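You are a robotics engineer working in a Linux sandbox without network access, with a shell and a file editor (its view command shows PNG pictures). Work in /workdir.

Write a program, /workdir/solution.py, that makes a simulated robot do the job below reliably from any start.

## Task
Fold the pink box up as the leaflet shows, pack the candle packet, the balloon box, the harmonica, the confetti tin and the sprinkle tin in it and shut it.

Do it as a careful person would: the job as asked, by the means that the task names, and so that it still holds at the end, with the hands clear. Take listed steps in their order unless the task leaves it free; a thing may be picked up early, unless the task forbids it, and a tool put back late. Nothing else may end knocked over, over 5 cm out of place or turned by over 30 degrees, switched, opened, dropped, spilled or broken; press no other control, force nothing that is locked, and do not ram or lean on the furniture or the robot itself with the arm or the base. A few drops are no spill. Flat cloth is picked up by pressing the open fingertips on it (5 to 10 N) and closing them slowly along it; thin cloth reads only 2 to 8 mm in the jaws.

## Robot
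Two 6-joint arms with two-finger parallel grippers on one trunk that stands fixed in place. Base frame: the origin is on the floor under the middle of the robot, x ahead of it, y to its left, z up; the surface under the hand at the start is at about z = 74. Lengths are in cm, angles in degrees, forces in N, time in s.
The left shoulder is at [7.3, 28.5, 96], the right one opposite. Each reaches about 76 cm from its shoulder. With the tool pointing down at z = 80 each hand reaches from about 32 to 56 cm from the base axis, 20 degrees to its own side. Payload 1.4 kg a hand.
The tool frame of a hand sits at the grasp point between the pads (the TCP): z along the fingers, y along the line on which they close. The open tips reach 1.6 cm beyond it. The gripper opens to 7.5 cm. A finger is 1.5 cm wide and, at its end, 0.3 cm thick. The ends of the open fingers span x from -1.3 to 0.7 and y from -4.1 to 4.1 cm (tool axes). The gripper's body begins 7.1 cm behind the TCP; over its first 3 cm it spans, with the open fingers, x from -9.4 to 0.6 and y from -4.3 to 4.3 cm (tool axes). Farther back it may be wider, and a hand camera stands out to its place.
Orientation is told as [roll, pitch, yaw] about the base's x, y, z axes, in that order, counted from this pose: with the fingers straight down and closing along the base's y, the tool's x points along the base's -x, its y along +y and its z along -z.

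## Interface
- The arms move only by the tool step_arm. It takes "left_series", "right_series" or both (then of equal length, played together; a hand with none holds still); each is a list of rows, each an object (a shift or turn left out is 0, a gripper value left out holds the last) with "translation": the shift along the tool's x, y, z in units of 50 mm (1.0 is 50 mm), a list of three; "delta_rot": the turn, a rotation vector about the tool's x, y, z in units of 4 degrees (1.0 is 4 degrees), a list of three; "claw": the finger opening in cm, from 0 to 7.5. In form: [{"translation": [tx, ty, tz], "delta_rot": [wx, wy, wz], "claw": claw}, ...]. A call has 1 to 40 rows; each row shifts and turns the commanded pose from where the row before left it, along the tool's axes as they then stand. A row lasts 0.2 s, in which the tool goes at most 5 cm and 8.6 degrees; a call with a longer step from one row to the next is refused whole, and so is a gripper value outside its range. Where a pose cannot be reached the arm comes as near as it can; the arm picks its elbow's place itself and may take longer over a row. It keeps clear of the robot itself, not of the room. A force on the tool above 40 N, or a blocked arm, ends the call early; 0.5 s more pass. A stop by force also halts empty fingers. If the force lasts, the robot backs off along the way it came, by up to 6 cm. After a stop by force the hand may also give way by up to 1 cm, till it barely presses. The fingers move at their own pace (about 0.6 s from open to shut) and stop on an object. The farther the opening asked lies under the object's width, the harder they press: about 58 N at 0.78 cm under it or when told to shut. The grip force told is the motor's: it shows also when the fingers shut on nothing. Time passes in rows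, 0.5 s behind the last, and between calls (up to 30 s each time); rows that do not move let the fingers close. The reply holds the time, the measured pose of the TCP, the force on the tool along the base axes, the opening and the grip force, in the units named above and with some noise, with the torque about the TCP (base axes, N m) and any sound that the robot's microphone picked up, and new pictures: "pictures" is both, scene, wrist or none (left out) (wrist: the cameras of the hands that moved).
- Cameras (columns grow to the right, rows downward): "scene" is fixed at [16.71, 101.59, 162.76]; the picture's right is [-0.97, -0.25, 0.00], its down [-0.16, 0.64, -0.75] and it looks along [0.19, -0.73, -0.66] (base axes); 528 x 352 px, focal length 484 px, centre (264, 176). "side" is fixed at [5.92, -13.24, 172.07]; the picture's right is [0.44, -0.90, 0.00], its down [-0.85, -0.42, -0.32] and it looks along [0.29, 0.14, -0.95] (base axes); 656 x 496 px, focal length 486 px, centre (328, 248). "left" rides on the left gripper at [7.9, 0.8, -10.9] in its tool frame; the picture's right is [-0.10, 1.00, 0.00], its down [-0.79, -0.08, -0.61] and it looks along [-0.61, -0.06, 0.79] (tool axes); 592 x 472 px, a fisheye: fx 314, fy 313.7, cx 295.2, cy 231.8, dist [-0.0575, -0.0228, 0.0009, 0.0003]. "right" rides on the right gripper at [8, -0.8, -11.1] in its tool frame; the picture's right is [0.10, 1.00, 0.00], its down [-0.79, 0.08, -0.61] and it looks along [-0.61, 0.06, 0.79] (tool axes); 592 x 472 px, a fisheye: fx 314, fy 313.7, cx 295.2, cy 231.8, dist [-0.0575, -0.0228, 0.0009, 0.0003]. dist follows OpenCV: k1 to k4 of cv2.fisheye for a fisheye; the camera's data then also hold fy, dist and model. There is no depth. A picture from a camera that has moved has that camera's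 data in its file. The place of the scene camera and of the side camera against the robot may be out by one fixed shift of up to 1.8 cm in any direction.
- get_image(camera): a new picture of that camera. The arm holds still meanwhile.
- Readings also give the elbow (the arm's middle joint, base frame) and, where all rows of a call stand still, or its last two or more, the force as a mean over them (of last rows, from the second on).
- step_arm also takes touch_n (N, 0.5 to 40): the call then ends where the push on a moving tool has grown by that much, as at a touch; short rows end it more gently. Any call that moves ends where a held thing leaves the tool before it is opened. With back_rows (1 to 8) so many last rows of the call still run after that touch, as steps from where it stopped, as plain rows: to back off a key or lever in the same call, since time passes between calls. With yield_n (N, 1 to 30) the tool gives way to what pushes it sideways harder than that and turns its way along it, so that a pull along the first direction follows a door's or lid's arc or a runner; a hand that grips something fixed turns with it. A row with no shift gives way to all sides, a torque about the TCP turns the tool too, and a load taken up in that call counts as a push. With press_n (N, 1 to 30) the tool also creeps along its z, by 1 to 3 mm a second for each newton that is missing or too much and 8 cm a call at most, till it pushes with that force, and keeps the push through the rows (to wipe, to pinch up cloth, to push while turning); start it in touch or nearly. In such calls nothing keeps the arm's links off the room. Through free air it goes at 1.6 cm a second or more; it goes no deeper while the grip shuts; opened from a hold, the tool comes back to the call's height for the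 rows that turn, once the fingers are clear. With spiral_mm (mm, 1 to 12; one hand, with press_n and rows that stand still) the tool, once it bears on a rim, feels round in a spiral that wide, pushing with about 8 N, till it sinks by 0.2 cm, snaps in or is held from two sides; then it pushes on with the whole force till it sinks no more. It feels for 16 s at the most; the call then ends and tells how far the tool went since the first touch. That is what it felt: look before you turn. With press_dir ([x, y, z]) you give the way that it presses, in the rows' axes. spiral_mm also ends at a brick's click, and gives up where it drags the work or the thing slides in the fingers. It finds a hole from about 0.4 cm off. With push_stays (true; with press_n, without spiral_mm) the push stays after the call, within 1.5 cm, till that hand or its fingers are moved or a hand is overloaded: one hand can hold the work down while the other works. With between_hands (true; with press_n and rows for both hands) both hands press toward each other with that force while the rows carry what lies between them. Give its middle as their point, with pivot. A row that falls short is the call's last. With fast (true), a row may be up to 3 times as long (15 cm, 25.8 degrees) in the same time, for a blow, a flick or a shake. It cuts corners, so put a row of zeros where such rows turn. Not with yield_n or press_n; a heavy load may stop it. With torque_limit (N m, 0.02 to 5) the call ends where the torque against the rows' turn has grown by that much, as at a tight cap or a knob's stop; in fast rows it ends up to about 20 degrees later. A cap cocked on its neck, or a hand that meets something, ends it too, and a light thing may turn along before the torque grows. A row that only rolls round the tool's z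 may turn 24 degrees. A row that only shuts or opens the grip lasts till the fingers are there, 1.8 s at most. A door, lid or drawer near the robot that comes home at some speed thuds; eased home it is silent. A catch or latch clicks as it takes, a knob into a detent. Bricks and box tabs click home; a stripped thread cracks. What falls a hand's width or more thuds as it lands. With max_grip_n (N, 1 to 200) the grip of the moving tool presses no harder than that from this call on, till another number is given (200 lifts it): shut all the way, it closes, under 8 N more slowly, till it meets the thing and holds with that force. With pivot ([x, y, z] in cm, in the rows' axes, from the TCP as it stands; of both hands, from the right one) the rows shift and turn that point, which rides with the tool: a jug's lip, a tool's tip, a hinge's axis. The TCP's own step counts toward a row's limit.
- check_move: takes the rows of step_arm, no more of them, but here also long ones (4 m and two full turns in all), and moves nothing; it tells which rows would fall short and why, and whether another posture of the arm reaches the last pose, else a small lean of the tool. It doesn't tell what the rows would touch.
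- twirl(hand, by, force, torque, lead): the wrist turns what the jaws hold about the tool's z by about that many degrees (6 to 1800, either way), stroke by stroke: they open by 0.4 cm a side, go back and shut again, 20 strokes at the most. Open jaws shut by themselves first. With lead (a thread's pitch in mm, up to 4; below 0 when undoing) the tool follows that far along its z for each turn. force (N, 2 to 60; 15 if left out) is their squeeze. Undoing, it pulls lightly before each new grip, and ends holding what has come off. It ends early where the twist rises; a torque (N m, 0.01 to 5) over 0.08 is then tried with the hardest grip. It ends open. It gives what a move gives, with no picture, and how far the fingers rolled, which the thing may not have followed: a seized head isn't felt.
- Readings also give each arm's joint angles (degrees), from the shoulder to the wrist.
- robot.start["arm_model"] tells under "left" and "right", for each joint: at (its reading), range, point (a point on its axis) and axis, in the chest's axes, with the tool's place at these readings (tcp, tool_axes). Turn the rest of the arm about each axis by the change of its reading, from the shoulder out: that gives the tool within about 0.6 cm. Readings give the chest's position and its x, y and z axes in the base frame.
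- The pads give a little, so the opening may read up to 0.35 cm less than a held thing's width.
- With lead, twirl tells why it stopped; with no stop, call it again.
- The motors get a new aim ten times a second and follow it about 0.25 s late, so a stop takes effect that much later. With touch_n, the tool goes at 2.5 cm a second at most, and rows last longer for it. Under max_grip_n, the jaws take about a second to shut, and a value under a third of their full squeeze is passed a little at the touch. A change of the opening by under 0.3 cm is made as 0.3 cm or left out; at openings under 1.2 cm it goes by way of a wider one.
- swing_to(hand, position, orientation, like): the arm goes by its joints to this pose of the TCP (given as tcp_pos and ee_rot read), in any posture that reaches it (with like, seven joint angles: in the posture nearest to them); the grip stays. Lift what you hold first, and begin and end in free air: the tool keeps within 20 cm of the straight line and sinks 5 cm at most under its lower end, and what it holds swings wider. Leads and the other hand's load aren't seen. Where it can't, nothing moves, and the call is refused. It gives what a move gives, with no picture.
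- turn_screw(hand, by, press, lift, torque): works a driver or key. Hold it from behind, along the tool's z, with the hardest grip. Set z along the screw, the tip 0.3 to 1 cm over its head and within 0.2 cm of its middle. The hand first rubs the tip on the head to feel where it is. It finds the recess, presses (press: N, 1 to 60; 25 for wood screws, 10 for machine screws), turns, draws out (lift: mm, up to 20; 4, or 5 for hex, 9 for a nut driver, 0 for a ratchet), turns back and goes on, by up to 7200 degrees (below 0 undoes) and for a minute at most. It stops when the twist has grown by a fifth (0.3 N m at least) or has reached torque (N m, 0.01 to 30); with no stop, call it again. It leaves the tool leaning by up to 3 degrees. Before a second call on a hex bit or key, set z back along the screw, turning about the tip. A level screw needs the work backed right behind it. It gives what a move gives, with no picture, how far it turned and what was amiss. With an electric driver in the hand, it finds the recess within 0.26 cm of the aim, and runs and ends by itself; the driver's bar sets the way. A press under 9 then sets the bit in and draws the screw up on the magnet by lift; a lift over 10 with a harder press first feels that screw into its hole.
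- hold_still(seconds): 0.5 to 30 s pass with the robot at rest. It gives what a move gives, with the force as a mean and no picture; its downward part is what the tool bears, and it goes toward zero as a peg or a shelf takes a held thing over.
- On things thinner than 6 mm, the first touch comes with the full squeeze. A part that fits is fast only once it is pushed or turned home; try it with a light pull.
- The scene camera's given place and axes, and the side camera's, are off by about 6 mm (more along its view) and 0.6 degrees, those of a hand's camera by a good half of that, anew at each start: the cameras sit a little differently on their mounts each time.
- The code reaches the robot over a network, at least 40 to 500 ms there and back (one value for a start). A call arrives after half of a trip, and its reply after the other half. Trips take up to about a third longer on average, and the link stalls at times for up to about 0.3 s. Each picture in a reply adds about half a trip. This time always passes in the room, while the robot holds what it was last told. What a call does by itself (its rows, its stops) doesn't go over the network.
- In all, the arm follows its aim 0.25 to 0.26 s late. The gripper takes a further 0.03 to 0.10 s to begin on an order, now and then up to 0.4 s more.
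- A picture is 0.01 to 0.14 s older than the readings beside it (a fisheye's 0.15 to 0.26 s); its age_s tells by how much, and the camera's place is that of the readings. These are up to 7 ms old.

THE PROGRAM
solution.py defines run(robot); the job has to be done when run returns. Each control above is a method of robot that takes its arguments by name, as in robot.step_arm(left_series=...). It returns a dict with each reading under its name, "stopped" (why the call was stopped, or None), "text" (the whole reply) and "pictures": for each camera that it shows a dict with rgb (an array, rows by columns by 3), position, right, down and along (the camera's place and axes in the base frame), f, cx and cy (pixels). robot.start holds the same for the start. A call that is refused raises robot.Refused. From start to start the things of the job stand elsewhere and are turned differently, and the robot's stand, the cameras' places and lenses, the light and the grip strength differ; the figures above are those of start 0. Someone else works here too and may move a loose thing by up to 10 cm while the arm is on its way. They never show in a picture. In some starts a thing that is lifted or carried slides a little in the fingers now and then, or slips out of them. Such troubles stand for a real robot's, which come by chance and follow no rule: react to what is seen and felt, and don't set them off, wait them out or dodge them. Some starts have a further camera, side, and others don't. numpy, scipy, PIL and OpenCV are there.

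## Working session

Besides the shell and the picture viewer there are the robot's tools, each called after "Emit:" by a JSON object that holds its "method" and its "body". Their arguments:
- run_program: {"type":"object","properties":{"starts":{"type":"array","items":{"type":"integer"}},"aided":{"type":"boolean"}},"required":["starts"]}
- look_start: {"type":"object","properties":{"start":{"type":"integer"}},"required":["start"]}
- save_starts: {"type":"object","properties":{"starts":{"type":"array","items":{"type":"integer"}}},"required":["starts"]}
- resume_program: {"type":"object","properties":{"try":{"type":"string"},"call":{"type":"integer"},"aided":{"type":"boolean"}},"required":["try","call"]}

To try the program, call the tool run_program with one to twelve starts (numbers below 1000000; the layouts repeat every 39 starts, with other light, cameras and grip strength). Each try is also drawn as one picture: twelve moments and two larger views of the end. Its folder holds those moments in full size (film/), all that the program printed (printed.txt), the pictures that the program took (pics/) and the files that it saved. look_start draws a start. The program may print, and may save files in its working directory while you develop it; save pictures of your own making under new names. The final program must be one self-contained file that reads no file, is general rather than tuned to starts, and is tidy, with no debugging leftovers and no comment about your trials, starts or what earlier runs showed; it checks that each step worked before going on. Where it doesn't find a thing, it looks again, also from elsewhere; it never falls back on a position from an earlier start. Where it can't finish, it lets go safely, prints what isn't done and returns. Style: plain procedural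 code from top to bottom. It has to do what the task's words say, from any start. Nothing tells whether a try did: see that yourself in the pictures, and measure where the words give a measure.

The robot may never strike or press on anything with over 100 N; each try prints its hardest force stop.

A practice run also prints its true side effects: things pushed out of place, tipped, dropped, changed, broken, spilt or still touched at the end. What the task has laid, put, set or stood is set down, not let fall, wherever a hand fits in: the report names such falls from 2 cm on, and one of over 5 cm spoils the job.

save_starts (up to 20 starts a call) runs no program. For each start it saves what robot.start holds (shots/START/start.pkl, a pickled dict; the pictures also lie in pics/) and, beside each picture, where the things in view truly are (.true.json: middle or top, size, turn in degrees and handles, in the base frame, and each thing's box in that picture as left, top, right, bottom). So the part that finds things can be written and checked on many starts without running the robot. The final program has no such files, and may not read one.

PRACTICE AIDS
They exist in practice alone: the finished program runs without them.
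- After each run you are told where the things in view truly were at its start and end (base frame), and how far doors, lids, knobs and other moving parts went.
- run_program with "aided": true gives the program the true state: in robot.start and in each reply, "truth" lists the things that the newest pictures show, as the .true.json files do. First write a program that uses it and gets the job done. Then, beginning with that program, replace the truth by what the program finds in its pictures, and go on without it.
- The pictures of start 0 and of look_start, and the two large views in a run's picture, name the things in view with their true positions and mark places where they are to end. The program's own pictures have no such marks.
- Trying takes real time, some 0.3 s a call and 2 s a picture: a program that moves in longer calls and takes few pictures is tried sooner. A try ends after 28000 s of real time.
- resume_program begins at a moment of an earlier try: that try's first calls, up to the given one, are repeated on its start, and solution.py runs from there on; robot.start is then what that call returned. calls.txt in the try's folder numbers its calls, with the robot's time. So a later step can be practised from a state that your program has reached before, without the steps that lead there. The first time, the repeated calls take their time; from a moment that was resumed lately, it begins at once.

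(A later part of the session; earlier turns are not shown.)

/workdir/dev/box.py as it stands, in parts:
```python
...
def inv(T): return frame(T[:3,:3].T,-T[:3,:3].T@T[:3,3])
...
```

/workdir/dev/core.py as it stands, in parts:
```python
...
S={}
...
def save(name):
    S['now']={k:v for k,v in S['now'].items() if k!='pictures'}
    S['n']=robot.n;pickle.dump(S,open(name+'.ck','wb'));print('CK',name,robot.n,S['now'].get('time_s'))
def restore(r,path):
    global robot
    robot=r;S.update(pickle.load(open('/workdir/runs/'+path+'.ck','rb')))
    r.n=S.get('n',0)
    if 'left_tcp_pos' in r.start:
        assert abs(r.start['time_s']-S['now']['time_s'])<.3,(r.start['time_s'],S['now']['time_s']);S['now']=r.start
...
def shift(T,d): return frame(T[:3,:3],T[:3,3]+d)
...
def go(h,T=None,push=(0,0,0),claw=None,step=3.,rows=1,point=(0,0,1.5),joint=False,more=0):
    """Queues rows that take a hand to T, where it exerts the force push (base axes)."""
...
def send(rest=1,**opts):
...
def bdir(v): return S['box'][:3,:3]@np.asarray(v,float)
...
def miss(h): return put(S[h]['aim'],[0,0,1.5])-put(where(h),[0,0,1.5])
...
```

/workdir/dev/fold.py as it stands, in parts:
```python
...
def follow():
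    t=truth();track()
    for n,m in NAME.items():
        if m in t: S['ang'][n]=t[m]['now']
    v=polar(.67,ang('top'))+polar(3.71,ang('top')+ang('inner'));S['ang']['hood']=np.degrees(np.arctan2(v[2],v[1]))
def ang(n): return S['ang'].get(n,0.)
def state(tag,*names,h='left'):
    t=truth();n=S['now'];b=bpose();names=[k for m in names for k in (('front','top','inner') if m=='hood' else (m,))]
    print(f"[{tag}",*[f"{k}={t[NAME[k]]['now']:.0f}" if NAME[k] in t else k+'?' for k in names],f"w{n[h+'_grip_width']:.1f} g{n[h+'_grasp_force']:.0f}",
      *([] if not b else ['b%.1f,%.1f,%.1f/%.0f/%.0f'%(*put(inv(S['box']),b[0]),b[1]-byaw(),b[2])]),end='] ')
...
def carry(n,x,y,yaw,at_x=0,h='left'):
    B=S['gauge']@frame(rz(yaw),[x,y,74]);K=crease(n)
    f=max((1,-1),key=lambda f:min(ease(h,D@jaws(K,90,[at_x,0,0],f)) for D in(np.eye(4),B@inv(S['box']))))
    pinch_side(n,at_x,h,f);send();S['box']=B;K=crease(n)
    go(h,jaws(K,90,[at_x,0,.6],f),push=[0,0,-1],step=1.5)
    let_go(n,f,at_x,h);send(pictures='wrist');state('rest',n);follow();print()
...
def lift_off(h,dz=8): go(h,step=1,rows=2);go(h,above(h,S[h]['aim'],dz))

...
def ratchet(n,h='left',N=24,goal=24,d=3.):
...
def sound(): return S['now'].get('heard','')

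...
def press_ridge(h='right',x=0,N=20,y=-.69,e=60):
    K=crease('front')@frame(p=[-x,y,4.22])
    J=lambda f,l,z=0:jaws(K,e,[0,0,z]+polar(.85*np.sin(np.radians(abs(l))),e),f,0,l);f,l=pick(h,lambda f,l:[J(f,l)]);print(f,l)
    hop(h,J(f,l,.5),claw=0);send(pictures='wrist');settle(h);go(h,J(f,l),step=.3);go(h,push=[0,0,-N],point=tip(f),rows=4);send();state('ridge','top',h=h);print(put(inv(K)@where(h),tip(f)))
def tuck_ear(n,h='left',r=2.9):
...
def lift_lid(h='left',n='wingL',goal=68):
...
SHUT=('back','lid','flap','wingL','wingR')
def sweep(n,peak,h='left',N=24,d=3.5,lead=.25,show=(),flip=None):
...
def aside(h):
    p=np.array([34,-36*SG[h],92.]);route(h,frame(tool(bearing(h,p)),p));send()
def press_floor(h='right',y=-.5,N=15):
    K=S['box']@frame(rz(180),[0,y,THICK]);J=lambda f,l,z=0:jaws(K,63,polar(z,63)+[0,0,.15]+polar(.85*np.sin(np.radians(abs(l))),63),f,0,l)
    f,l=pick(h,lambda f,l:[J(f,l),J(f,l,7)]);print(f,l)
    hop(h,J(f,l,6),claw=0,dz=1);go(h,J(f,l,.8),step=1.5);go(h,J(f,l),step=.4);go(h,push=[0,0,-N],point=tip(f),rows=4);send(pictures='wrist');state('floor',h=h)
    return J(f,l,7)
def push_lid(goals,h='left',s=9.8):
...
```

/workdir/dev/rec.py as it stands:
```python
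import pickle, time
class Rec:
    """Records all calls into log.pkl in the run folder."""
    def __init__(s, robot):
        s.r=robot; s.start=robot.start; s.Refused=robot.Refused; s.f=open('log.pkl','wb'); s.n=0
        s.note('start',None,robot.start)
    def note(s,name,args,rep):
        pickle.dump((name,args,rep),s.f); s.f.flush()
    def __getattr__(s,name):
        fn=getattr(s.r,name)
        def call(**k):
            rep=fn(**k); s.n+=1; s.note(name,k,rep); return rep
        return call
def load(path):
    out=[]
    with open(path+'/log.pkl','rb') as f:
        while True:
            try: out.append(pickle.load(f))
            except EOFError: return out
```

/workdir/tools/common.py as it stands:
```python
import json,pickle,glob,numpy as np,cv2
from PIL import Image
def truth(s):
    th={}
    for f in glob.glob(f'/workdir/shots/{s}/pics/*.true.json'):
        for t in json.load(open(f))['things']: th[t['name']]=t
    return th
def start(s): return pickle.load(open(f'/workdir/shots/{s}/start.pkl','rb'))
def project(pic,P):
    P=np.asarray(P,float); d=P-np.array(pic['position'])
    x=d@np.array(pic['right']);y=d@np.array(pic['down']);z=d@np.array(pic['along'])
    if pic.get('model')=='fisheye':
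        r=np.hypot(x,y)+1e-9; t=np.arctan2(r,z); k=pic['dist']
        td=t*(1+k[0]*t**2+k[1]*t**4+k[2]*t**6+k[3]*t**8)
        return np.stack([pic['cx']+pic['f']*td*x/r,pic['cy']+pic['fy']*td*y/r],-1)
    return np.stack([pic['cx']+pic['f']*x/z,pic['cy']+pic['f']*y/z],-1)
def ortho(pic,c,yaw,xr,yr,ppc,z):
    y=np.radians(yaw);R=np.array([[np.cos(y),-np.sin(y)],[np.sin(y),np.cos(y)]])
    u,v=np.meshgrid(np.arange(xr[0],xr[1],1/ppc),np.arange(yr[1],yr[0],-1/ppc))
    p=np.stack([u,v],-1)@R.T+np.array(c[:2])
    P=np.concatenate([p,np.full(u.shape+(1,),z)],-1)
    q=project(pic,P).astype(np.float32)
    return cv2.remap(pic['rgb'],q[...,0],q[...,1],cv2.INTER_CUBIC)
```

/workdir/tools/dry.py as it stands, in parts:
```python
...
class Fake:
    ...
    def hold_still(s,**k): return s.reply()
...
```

Emit:
{"method": "resume_program", "body": {"try": "091_start35", "call": 359, "aided": true}}

```text
start 35: the program ran to its end; ended at 1184 s after 64 calls; force stops 0; side effects: none; picture: runs/092_start35/film.png
truly, at the start (base frame, cm): pink box middle [40.7, 4.7, 74.1], turned 14.0 degrees; candle packet middle [32.0, -19.2, 74.8], turned -130.0 degrees; pink box inside top [40.6, 4.9, 74.3], turned 14.0 degrees; balloon box middle [42.7, -21.8, 74.9], turned 4.0 degrees; harmonica middle [38.5, -31.6, 74.8], turned -1.0 degrees; confetti tin middle [59.4, -16.5, 74.8], turned 159.0 degrees; sprinkle tin middle [50.8, -19.1, 74.9], turned -72.0 degrees; pink box left side middle [29.4, 1.9, 74.1], turned to 0.0 degrees (shut 90.0, open 0.0); pink box left back ear middle [27.4, 10.2, 74.1], turned to 0.0 degrees (shut 90.0, open 0.0); pink box left front ear middle [31.6, -6.6, 74.1], turned to 0.0 degrees (shut 90.0, open 0.0);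 pink box back wall middle [38.6, 13.1, 74.1], turned to -0.0 degrees (shut 90.0, open 0.0); pink box front wall middle [42.8, -3.7, 74.1], turned to -0.0 degrees (shut 90.0, open 0.0); pink box left lid wing middle [26.2, 18.6, 74.1], turned to 0.0 degrees (shut 90.0, open 0.0); pink box wall top middle [43.3, -5.9, 74.1], turned to -0.0 degrees (shut 90.0, open 0.0); pink box inner wall middle [43.9, -8.1, 74.1], turned to 0.0 degrees (shut 90.0, open 0.0); pink box lid middle [36.6, 20.9, 74.1], turned to -0.0 degrees (shut 90.0, open 0.0)
truly, at the end (base frame, cm): pink box middle [41.8, 2.0, 74.1], turned 3.0 degrees; candle packet middle [32.0, -19.2, 74.8], turned -130.0 degrees; pink box inside top [41.8, 2.2, 74.3], turned 3.0 degrees; balloon box middle [42.7, -21.8, 74.9], turned 4.0 degrees; harmonica middle [38.5, -31.6, 74.8], turned -1.0 degrees; confetti tin middle [59.4, -16.5, 74.8], turned 159.0 degrees; sprinkle tin middle [50.8, -19.1, 74.9], turned -72.0 degrees; pink box lid flap middle [41.5, 8.3, 89.2], turned to 93.4 degrees (shut 90.0, open 0.0); pink box lid middle [41.3, 10.5, 83.4], turned to 43.9 degrees (shut 90.0, open 0.0); pink box left lid wing middle [32.2, 8.5, 83.5], turned to 88.6 degrees (shut 90.0, open 0.0); pink box right lid wing middle [50.6, 9.5, 83.5], turned to 92.1 degrees (shut 90.0, open 0.0); pink box back wall middle [41.4, 9.9, 75.7], turned to 51.8 degrees (shut 90.0, open 0.0); pink box left back ear middle [34.0, 7.8, 76.1], turned to 92.8 degrees (shut 90.0, open 0.0); pink box right back ear middle [48.9, 8.6, 76.1], turned to 91.3 degrees (shut 90.0, open 0.0); pink box wall top middle [42.1, -4.3, 78.0], turned to 91.8 degrees (shut 90.0, open 0.0); pink box left side middle [32.1, 1.5, 76.1], turned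 to 89.0 degrees (shut 90.0, open 0.0)
truly, parts that move: pink box left side turns from 90 (shut) to 0 (open) degrees: 0 at the start, 0 to 89 on the way, 89 at the end; pink box left back ear turns from 90 (shut) to 0 (open) degrees: 0 at the start, 0 to 172 on the way, 92.8 at the end; pink box left front ear turns from 90 (shut) to 0 (open) degrees: 0 at the start, 0 to 89.5 on the way, 89.5 at the end; pink box back wall turns from 90 (shut) to 0 (open) degrees: -0 at the start, -0.1 to 90.8 on the way, 51.8 at the end; pink box front wall turns from 90 (shut) to 0 (open) degrees: -0 at the start, -0 to 89.3 on the way, 89.2 at the end; pink box left lid wing turns from 90 (shut) to 0 (open) degrees: 0 at the start, 0 to 91.6 on the way, 88.6 at the end; pink box wall top turns from 90 (shut) to 0 (open) degrees: -0 at the start, -0 to 91.8 on the way, 91.8 at the end; pink box inner wall turns from 90 (shut) to 0 (open) degrees: 0 at the start, 0 to 88 on the way, 87.2 at the end
0.2/1/0] [70 flap=71 w0.2 g53 b0.4,0.7,0.2/1/0] 71 [0.2 0.7 0.9] [0.  0.4 9.1]
[48 flap=48 w0.2 g53 b0.4,0.7,0.2/1/0] 49 [0.1 1.  0.7] [ 0.9  1.2 10.7]
[rest flap=78 w2.0 g0 b0.2,0.2,0.2/1/0] 
[rest sideL=89 w5.0 g0 b0.8,0.3,0.2/1/0] 
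CK moved 370 1032.6
-1 0
[ridge top=91 w0.0 g41 b0.4,0.4,0.2/1/0] [ 0.5  0.4 -0.7]
-1 15
[150 bearR=164 w0.0 g40 b0.4,0.4,0.2/1/0] [flat bearR=172 w0.0 g41 b0.5,0.4,0.2/1/0] [rest bearR=92 w0.0 g41 b0.5,0.4,0.2/1/0] 
1 15
[150 bearL=169 w0.0 g41 b0.4,0.4,0.2/1/0] [flat bearL=172 w0.0 g40 b0.3,0.4,0.2/1/0] [rest bearL=93 w0.0 g40 b0.3,0.4,0.2/1/0] 
CK ears 386 1072.7
-1 0
[floor w0.0 g41 b0.4,0.5,0.1/1/0] 1
[pinch wingL=90 w0.2 g33 b0.4,0.5,0.1/1/0] [11.2 back=5 lid=7 wingL=88 w0.3 g22 b0.4,0.5,0.1/1/0] [22.4 back=14 lid=9 wingL=88 w0.3 g22 b0.4,0.5,0.1/1/0] [33.599999999999994 back=24 lid=10 wingL=88 w0.3 g22 b0.4,0.5,0.1/1/0] [44.8 back=36 lid=10 wingL=88 w0.3 g22 b0.4,0.5,0.1/1/0] [56.0 back=48 lid=9 wingL=88 w0.3 g22 b0.4,0.5,0.1/1/0] [rest back=15 lid? wingL=89 w3.0 g0 b0.4,0.5,0.1/1/0] 
CK lid 399 1099.6
1 0
[115 back=91 lid=23 flap=93 wingL? wingR? w0.0 g40 b0.4,0.4,0.1/1/0]  [0.2 0.1 0.2]
[rest back=42 lid=7 flap=93 wingL? wingR? w0.0 g40 b0.4,0.4,0.1/1/0] CK up 403 1120.4
-1 0
[ridge top=91 w0.0 g41 b0.4,0.4,0.1/1/0] [ 0.2  0.5 -0.8]
1 0
[135 back=91 lid=43 flap=93 wingL=89 wingR=92 w0.0 g41 b0.4,0.4,0.2/1/0]  [ 0.2  0.2 -0. ]
CK half 410 1136.8
[145 back=91 lid=53 flap=93 wingL=89 wingR=92 w0.0 g41 b0.4,0.4,0.1/1/0]  [ 0.2 -0.1  0.2] [0.2 0.5 0.7]
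[152 back=91 lid=61 flap=93 wingL=89 wingR=92 w0.0 g40 b0.4,0.4,0.1/1/0]  [ 0.3 -0.1  0.5] [0.2 0.5 0.7]
[158 back=91 lid=69 flap=93 wingL=89 wingR=92 w0.0 g40 b0.4,0.4,0.1/1/0]  [ 0.4 -0.2  0.8] [0.2 0.5 0.8]
[163 back=91 lid=74 flap=94 wingL=89 wingR=92 w0.0 g40 b0.4,0.4,0.1/1/0]  [ 0.4 -0.4  0.8] [0.2 0.5 0.7]
[168 back=91 lid=75 flap=94 wingL=89 wingR=92 w0.0 g41 b0.4,0.4,0.1/1/0]  [ 0.4 -0.5  0.2] [0.2 0.5 0.8]
[172 back=91 lid=75 flap=94 wingL=89 wingR=92 w0.0 g40 b0.4,0.4,0.1/1/0]  [ 0.4 -0.7 -0.4] [0.2 0.5 0.8]
CK in 416 1144.6
[alone back=91 lid=75 flap=94 wingL=89 wingR=92 w0.0 g40 b0.4,0.4,0.1/1/0] [N7 back=91 lid=75 flap=94 wingL=89 wingR=92 w0.0 g40 b0.4,0.4,0.1/1/0]  [ 0.4 -0.8 -1.7]
[N12 back=91 lid=75 flap=94 wingL=89 wingR=92 w0.0 g40 b0.4,0.4,0.1/1/0]  [ 0.4 -0.9 -1.6]
[N20 back=91 lid=75 flap=93 wingL=89 wingR=92 w0.0 g40 b0.4,0.4,0.1/1/0]  [ 0.7 -1.  -1.2]
CK pressed 421 1158.8
[free back=52 lid=44 flap=93 wingL=89 wingR=92 w0.0 g40 b0.9,-10.6,0.1/4/0]
```

```bash
cd /workdir; cat > tmp/l.py <<'E'
import sys;sys.path.insert(0,'/workdir/dev')
import rec
L=rec.load('runs/092_start35')
for i,(n,a,r) in enumerate(L[:46]):
    t={t['name']:t for t in r.get('truth',[])}
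    if 'pink box lid flap' in t: print(i,r['time_s'],t['pink box lid flap']['now'],end=' | ')
E
python tmp/l.py
```

```text
0 998.5 100.1 | 1 1004.8 100.1 | 2 1005.8 100.1 | 3 1006.8 100.1 | 4 1007.8 100.1 | 5 1009.6 95.5 | 6 1011.7 70.7 | 7 1013.7 48.5 | 8 1017.5 78.2 | 11 1032.6 78.3 | 41 1106.8 93.3 | 42 1113.7 93.3 | 43 1117.2 93.3 | 44 1120.4 93.3 | 45 1122.8 93.3 | 
```

```bash
cd /workdir
cat > solution.py <<'E'
import sys; sys.path.insert(0,'/workdir/dev')
from fold import *; from rec import Rec
import core
np.set_printoptions(precision=1,suppress=True,linewidth=160,legacy='1.25')
def run(robot):
    robot=Rec(robot);restore(robot,'076_start35/flap25');follow();h='left';DRY=core.__dict__.get('DRY')
    sweep('flap',112);lift_off(h);send();save('flap')
    carry('sideL',44.5,12,0)
    for n in('wingL','wingR'):
        ratchet(n,goal=18)
        if DRY: S['ang'][n]=20
        for k in range(3):
            if ang(n)<87: sweep(n,160)
            if DRY: S['ang'][n]=90
        lift_off(h);send()
    save('wings')
    if min(ang('wingL'),ang('wingR'))<87: return
    carry('sideL',41,13,0);aside('left');save('moved')
    press_ridge();tuck_ear('bearR');tuck_ear('bearL');save('ears')
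    lift_off('right',5);send();out=press_floor()
    lift_lid(goal=56);save('lid')
    if DRY: S['ang']['back']=30
    J=push_lid((115,))
    for a in(110,90,70,55): go(h,J(a),step=1.5)
    go(h,J(55,3));send(pictures='both');state('rest',*SHUT);follow()
    go('right',rows=2);go('right',out,step=1.5);send();save('up')
    if DRY: S['ang']['back']=60
    press_ridge(y=-1.25,e=56,N=14);J=push_lid((135,));save('half')
    for a,N in((145,2),(152,3),(158,4),(163,5),(166,6),(168,8)):
        go(h,J(a),push=[0,0,-N],step=1.2,rows=2);send(pictures='wrist');state('%d'%a,*SHUT);print(sound(),inv(S['box'])[:3,:3]@miss(h),inv(S['box'])[:3,:3]@miss('right'))
    save('in');go('right',rows=3);go('right',shift(S['right']['aim'],bdir([0,-2,1.3])),step=.4);send(pictures='wrist');state('alone',*SHUT);lift_off('right',6);aside('right')
    for N in(7,12):
        go(h,J(180),push=[0,0,-N],rows=3);send(pictures='wrist');state('N%d'%N,*SHUT);print(sound(),inv(S['box'])[:3,:3]@miss(h))
    save('pressed');go(h,rows=4)
    for a in(170,150,120): go(h,J(a),step=.7);send(pictures='both');state('free',*SHUT)
    robot.hold_still(seconds=20)
E
python tools/dry.py 2>&1 | grep -E '!!|Error|line'
```

```text
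  File "/workdir/tools/dry.py", line 38, in <module>
  File "/workdir/solution.py", line 13, in run
  File "/workdir/dev/fold.py", line 351, in sweep
  File "/workdir/dev/fold.py", line 341, in P
  File "/workdir/dev/core.py", line 173, in go
    if margin(qb)<0: raise RuntimeError(f'{h} cannot reach {np.round(T[:3,3],1)} {qb}')
RuntimeError: left cannot reach [38.7 28.9 76.2] [-4.1 68.5 62.6 90.7 93.2 86.5]
```

Emit:
{"method": "resume_program", "body": {"try": "076_start35", "call": 290, "aided": true}}

```text
start 35: the program crashed; ended at 797 s after 0 calls; force stops 2, the hardest at 74 N; side effects: none; picture: runs/093_start35/film.png
truly, at the start (base frame, cm): pink box middle [40.7, 4.7, 74.1], turned 14.0 degrees; candle packet middle [32.0, -19.2, 74.8], turned -130.0 degrees; pink box inside top [40.6, 4.9, 74.3], turned 14.0 degrees; balloon box middle [42.7, -21.8, 74.9], turned 4.0 degrees; harmonica middle [38.5, -31.6, 74.8], turned -1.0 degrees; confetti tin middle [59.4, -16.5, 74.8], turned 159.0 degrees; sprinkle tin middle [50.8, -19.1, 74.9], turned -72.0 degrees; pink box left side middle [29.4, 1.9, 74.1], turned to 0.0 degrees (shut 90.0, open 0.0); pink box left back ear middle [27.4, 10.2, 74.1], turned to 0.0 degrees (shut 90.0, open 0.0); pink box left front ear middle [31.6, -6.6, 74.1], turned to 0.0 degrees (shut 90.0, open 0.0); pink box back wall middle [38.6, 13.1, 74.1], turned to -0.0 degrees (shut 90.0, open 0.0); pink box front wall middle [42.8, -3.7, 74.1], turned to -0.0 degrees (shut 90.0, open 0.0); pink box left lid wing middle [26.2, 18.6, 74.1], turned to 0.0 degrees (shut 90.0, open 0.0); pink box wall top middle [43.3, -5.9, 74.1], turned to -0.0 degrees (shut 90.0, open 0.0); pink box inner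 wall middle [43.9, -8.1, 74.1], turned to 0.0 degrees (shut 90.0, open 0.0); pink box lid middle [36.6, 20.9, 74.1], turned to -0.0 degrees (shut 90.0, open 0.0)
truly, at the end (base frame, cm): pink box middle [24.2, 25.2, 74.2], turned -23.0 degrees; candle packet middle [32.0, -19.2, 74.8], turned -130.0 degrees; pink box inside top [24.2, 25.3, 74.3], turned -23.0 degrees; balloon box middle [42.7, -21.8, 74.9], turned 4.0 degrees; harmonica middle [38.5, -31.6, 74.8], turned -1.0 degrees; confetti tin middle [59.4, -16.5, 74.8], turned 159.0 degrees; sprinkle tin middle [50.8, -19.1, 74.9], turned -72.0 degrees; pink box right lid wing middle [40.6, 36.7, 74.2], turned to 0.9 degrees (shut 90.0, open 0.0); pink box right back ear middle [38.1, 28.6, 74.7], turned to 0.3 degrees (shut 90.0, open 0.0); pink box lid middle [30.7, 40.6, 74.2], turned to 0.0 degrees (shut 90.0, open 0.0); pink box lid flap middle [33.7, 47.7, 74.2], turned to 0.0 degrees (shut 90.0, open 0.0); pink box back wall middle [27.5, 33.1, 74.2], turned to -0.0 degrees (shut 90.0, open 0.0); pink box right side middle [34.8, 20.7, 74.7], turned to 14.8 degrees (shut 90.0, open 0.0); pink box left lid wing middle [21.0, 45.0, 74.2], turned to 0.1 degrees (shut 90.0, open 0.0); pink box left back ear middle [17.6, 37.2, 75.7], turned to 0.0 degrees (shut 90.0, open 0.0); pink box right front ear middle [31.4, 12.6, 74.6], turned to -1.1 degrees (shut 90.0, open 0.0)
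truly, parts that move: pink box left side turns from 90 (shut) to 0 (open) degrees: 0 at the start, 0 to 109.7 on the way, 55.2 at the end; pink box left back ear turns from 90 (shut) to 0 (open) degrees: 0 at the start, 0 to 0.1 on the way, 0 at the end; pink box left front ear turns from 90 (shut) to 0 (open) degrees: 0 at the start, 0 to 0 on the way, 0 at the end; pink box back wall turns from 90 (shut) to 0 (open) degrees: -0 at the start, -0 to 1.6 on the way, -0 at the end; pink box front wall turns from 90 (shut) to 0 (open) degrees: -0 at the start, -0 to 1 on the way, 0.7 at the end; pink box left lid wing turns from 90 (shut) to 0 (open) degrees: 0 at the start, 0 to 0.1 on the way, 0.1 at the end; pink box wall top turns from 90 (shut) to 0 (open) degrees: -0 at the start, -0 to -0 on the way, -0 at the end; pink box inner wall turns from 90 (shut) to 0 (open) degrees: 0 at the start, 0 to 0 on the way, 0 at the end
Traceback (most recent call last):
  File "solution.py", line 6, in run
    robot=Rec(robot);restore(robot,'076_start35/flap25');follow();h='left';DRY=core.__dict__.get('DRY')
                     ~~~~~~~^^^^^^^^^^^^^^^^^^^^^^^^^^^^
  File "/workdir/dev/core.py", line 111, in restore
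    assert abs(r.start['time_s']-S['now']['time_s'])<.3,(r.start['time_s'],S['now']['time_s']);S['now']=r.start
           ^^^^^^^^^^^^^^^^^^^^^^^^^^^^^^^^^^^^^^^^^^^^
AssertionError: (797.4, 800.5)
```

```bash
cd /workdir; cat tools/maps.py; cat > tmp/l.py <<'E'
import sys;sys.path.insert(0,'/workdir/tools')
from common import *
for s in range(39):
    t=truth(s);b=t['pink box'];it=[t[n] for n in('candle packet','balloon box','harmonica','confetti tin','sprinkle tin') if n in t]
    print(s,'%.0f,%.0f/%.0f'%(*b['centre'][:2],b['yaw']),' '.join('%.0f,%.0f'%tuple(i['centre'][:2]) for i in it),end=' | ' if s%2==0 else '\n')
print(sorted({n for s in range(39) for n in truth(s) if 'pink' not in n}))
E
python tmp/l.py; python tools/maps.py
```

```text
import sys;sys.path.insert(0,'tools')
from common import *
ims=[]
for s in map(int,sys.argv[1:]):
    st=start(s);P=st['pictures']
    a=ortho(P['side'],(0,0),-90,(-75,50),(0,95),3,74);b=ortho(P['scene'],(0,0),-90,(-75,50),(0,95),3,74)
    im=np.where((a.sum(2)==0)[...,None],b,a).copy()
    for x in range(0,100,20): cv2.line(im,(0,(95-x)*3),(375,(95-x)*3),(255,255,0),1) if x in(20,60) else 0
    for y in(-30,30): cv2.circle(im,((75-y)*3,89*3),4,(255,0,0),-1)
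    cv2.putText(im,str(s),(5,20),0,.7,(255,255,255),2);ims.append(im)
Image.fromarray(np.vstack([np.hstack(ims[i:i+4]) for i in range(0,len(ims),4)])).save('tmp/a.png')
0 39,12/-16 28,-12 37,-28 35,-16 51,-20 29,-26 | 1 54,20/21 36,10 47,-11 49,-23 34,-20 45,-0
2 54,20/22 62,-1 71,-16 53,-18 42,-15 50,-7 | 3 46,26/29 58,2 45,-6 33,-5 26,22 25,3
4 44,20/-10 57,-2 51,-14 46,-2 31,2 34,-8 | 5 33,11/23 34,-20 52,-17 41,-10 51,-5 37,-31
6 47,13/3 50,-9 61,-14 51,-32 66,3 52,-23 | 7 39,16/-24 35,-29 39,-13 48,-7 55,-14 46,-15
8 50,14/1 50,-11 41,-10 59,-7 61,-15 68,4 | 9 43,14/13 36,-11 54,-14 43,-22 27,-4 43,-7
10 42,28/-35 33,-8 58,8 49,1 55,-9 29,3 | 11 52,17/11 57,-16 72,-3 47,-5 60,-7 37,-6
12 41,16/10 49,-4 30,-21 38,-6 29,-7 43,-16 | 13 36,23/31 38,-6 51,-6 23,4 55,3 54,-14
14 49,18/-3 50,-26 35,-26 26,-12 52,-10 37,-10 | 15 42,34/8 29,-8 50,-2 36,7 28,3 38,-0
16 39,19/14 41,-24 59,-4 46,-7 30,-10 50,-22 | 17 46,15/26 41,-16 46,-28 30,-4 54,-12 39,-8
18 39,25/3 44,-13 37,-25 57,14 56,3 43,-3 | 19 50,17/-7 33,-4 29,-22 36,-17 24,-7 56,-15
20 37,20/32 32,-18 26,-6 35,-2 24,3 50,-3 | 21 50,31/-2 39,-4 43,8 52,-14 56,-5 47,-3
22 40,13/6 33,-19 46,-16 25,-3 46,-6 36,-8 | 23 33,10/-7 21,-25 47,-20 39,-24 36,-14 29,-16
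24 43,28/-34 33,-10 55,-4 30,2 48,5 54,4 | 25 43,28/-11 60,-13 45,6 43,-3 54,8 31,2
26 51,25/16 64,5 52,-1 41,-11 58,-18 40,5 | 27 52,8/-31 40,-18 54,-19 35,-6 35,-25 42,-31
28 36,16/-14 40,-17 47,-7 24,-20 23,-3 30,-5 | 29 39,8/23 37,-24 45,-15 25,-14 34,-14 58,-4
30 36,22/19 39,-21 30,-3 21,-4 42,1 18,11 | 31 53,26/-36 56,-18 59,-1 46,-4 43,-20 67,3
32 44,10/15 54,-30 54,-12 36,-12 40,-21 52,-21 | 33 46,4/-6 48,-19 60,-29 62,-12 63,-5 72,-8
34 48,20/14 53,-19 65,-16 33,-10 47,-4 68,-2 | 35 41,5/14 32,-19 43,-22 38,-32 59,-16 51,-19
36 39,13/-30 32,-22 28,-10 51,-27 54,-10 44,-12 | 37 50,18/-9 38,-11 52,-17 44,-30 49,-6 67,-7
38 47,13/0 41,-16 56,-26 52,-10 64,-19 43,-8 | ['balloon box', 'candle packet', 'confetti tin', 'harmonica', 'sprinkle tin']Traceback (most recent call last):
  File "/workdir/tools/maps.py", line 11, in <module>
    Image.fromarray(np.vstack([np.hstack(ims[i:i+4]) for i in range(0,len(ims),4)])).save('tmp/a.png')
                    ~~~~~~~~~^^^^^^^^^^^^^^^^^^^^^^^^^^^^^^^^^^^^^^^^^^^^^^^^^^^^^^
    return _nx.concatenate(arrs, 0, dtype=dtype, casting=casting)
           ~~~~~~~~~~~~~~~^^^^^^^^^^^^^^^^^^^^^^^^^^^^^^^^^^^^^^^
ValueError: need at least one array to concatenate
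```

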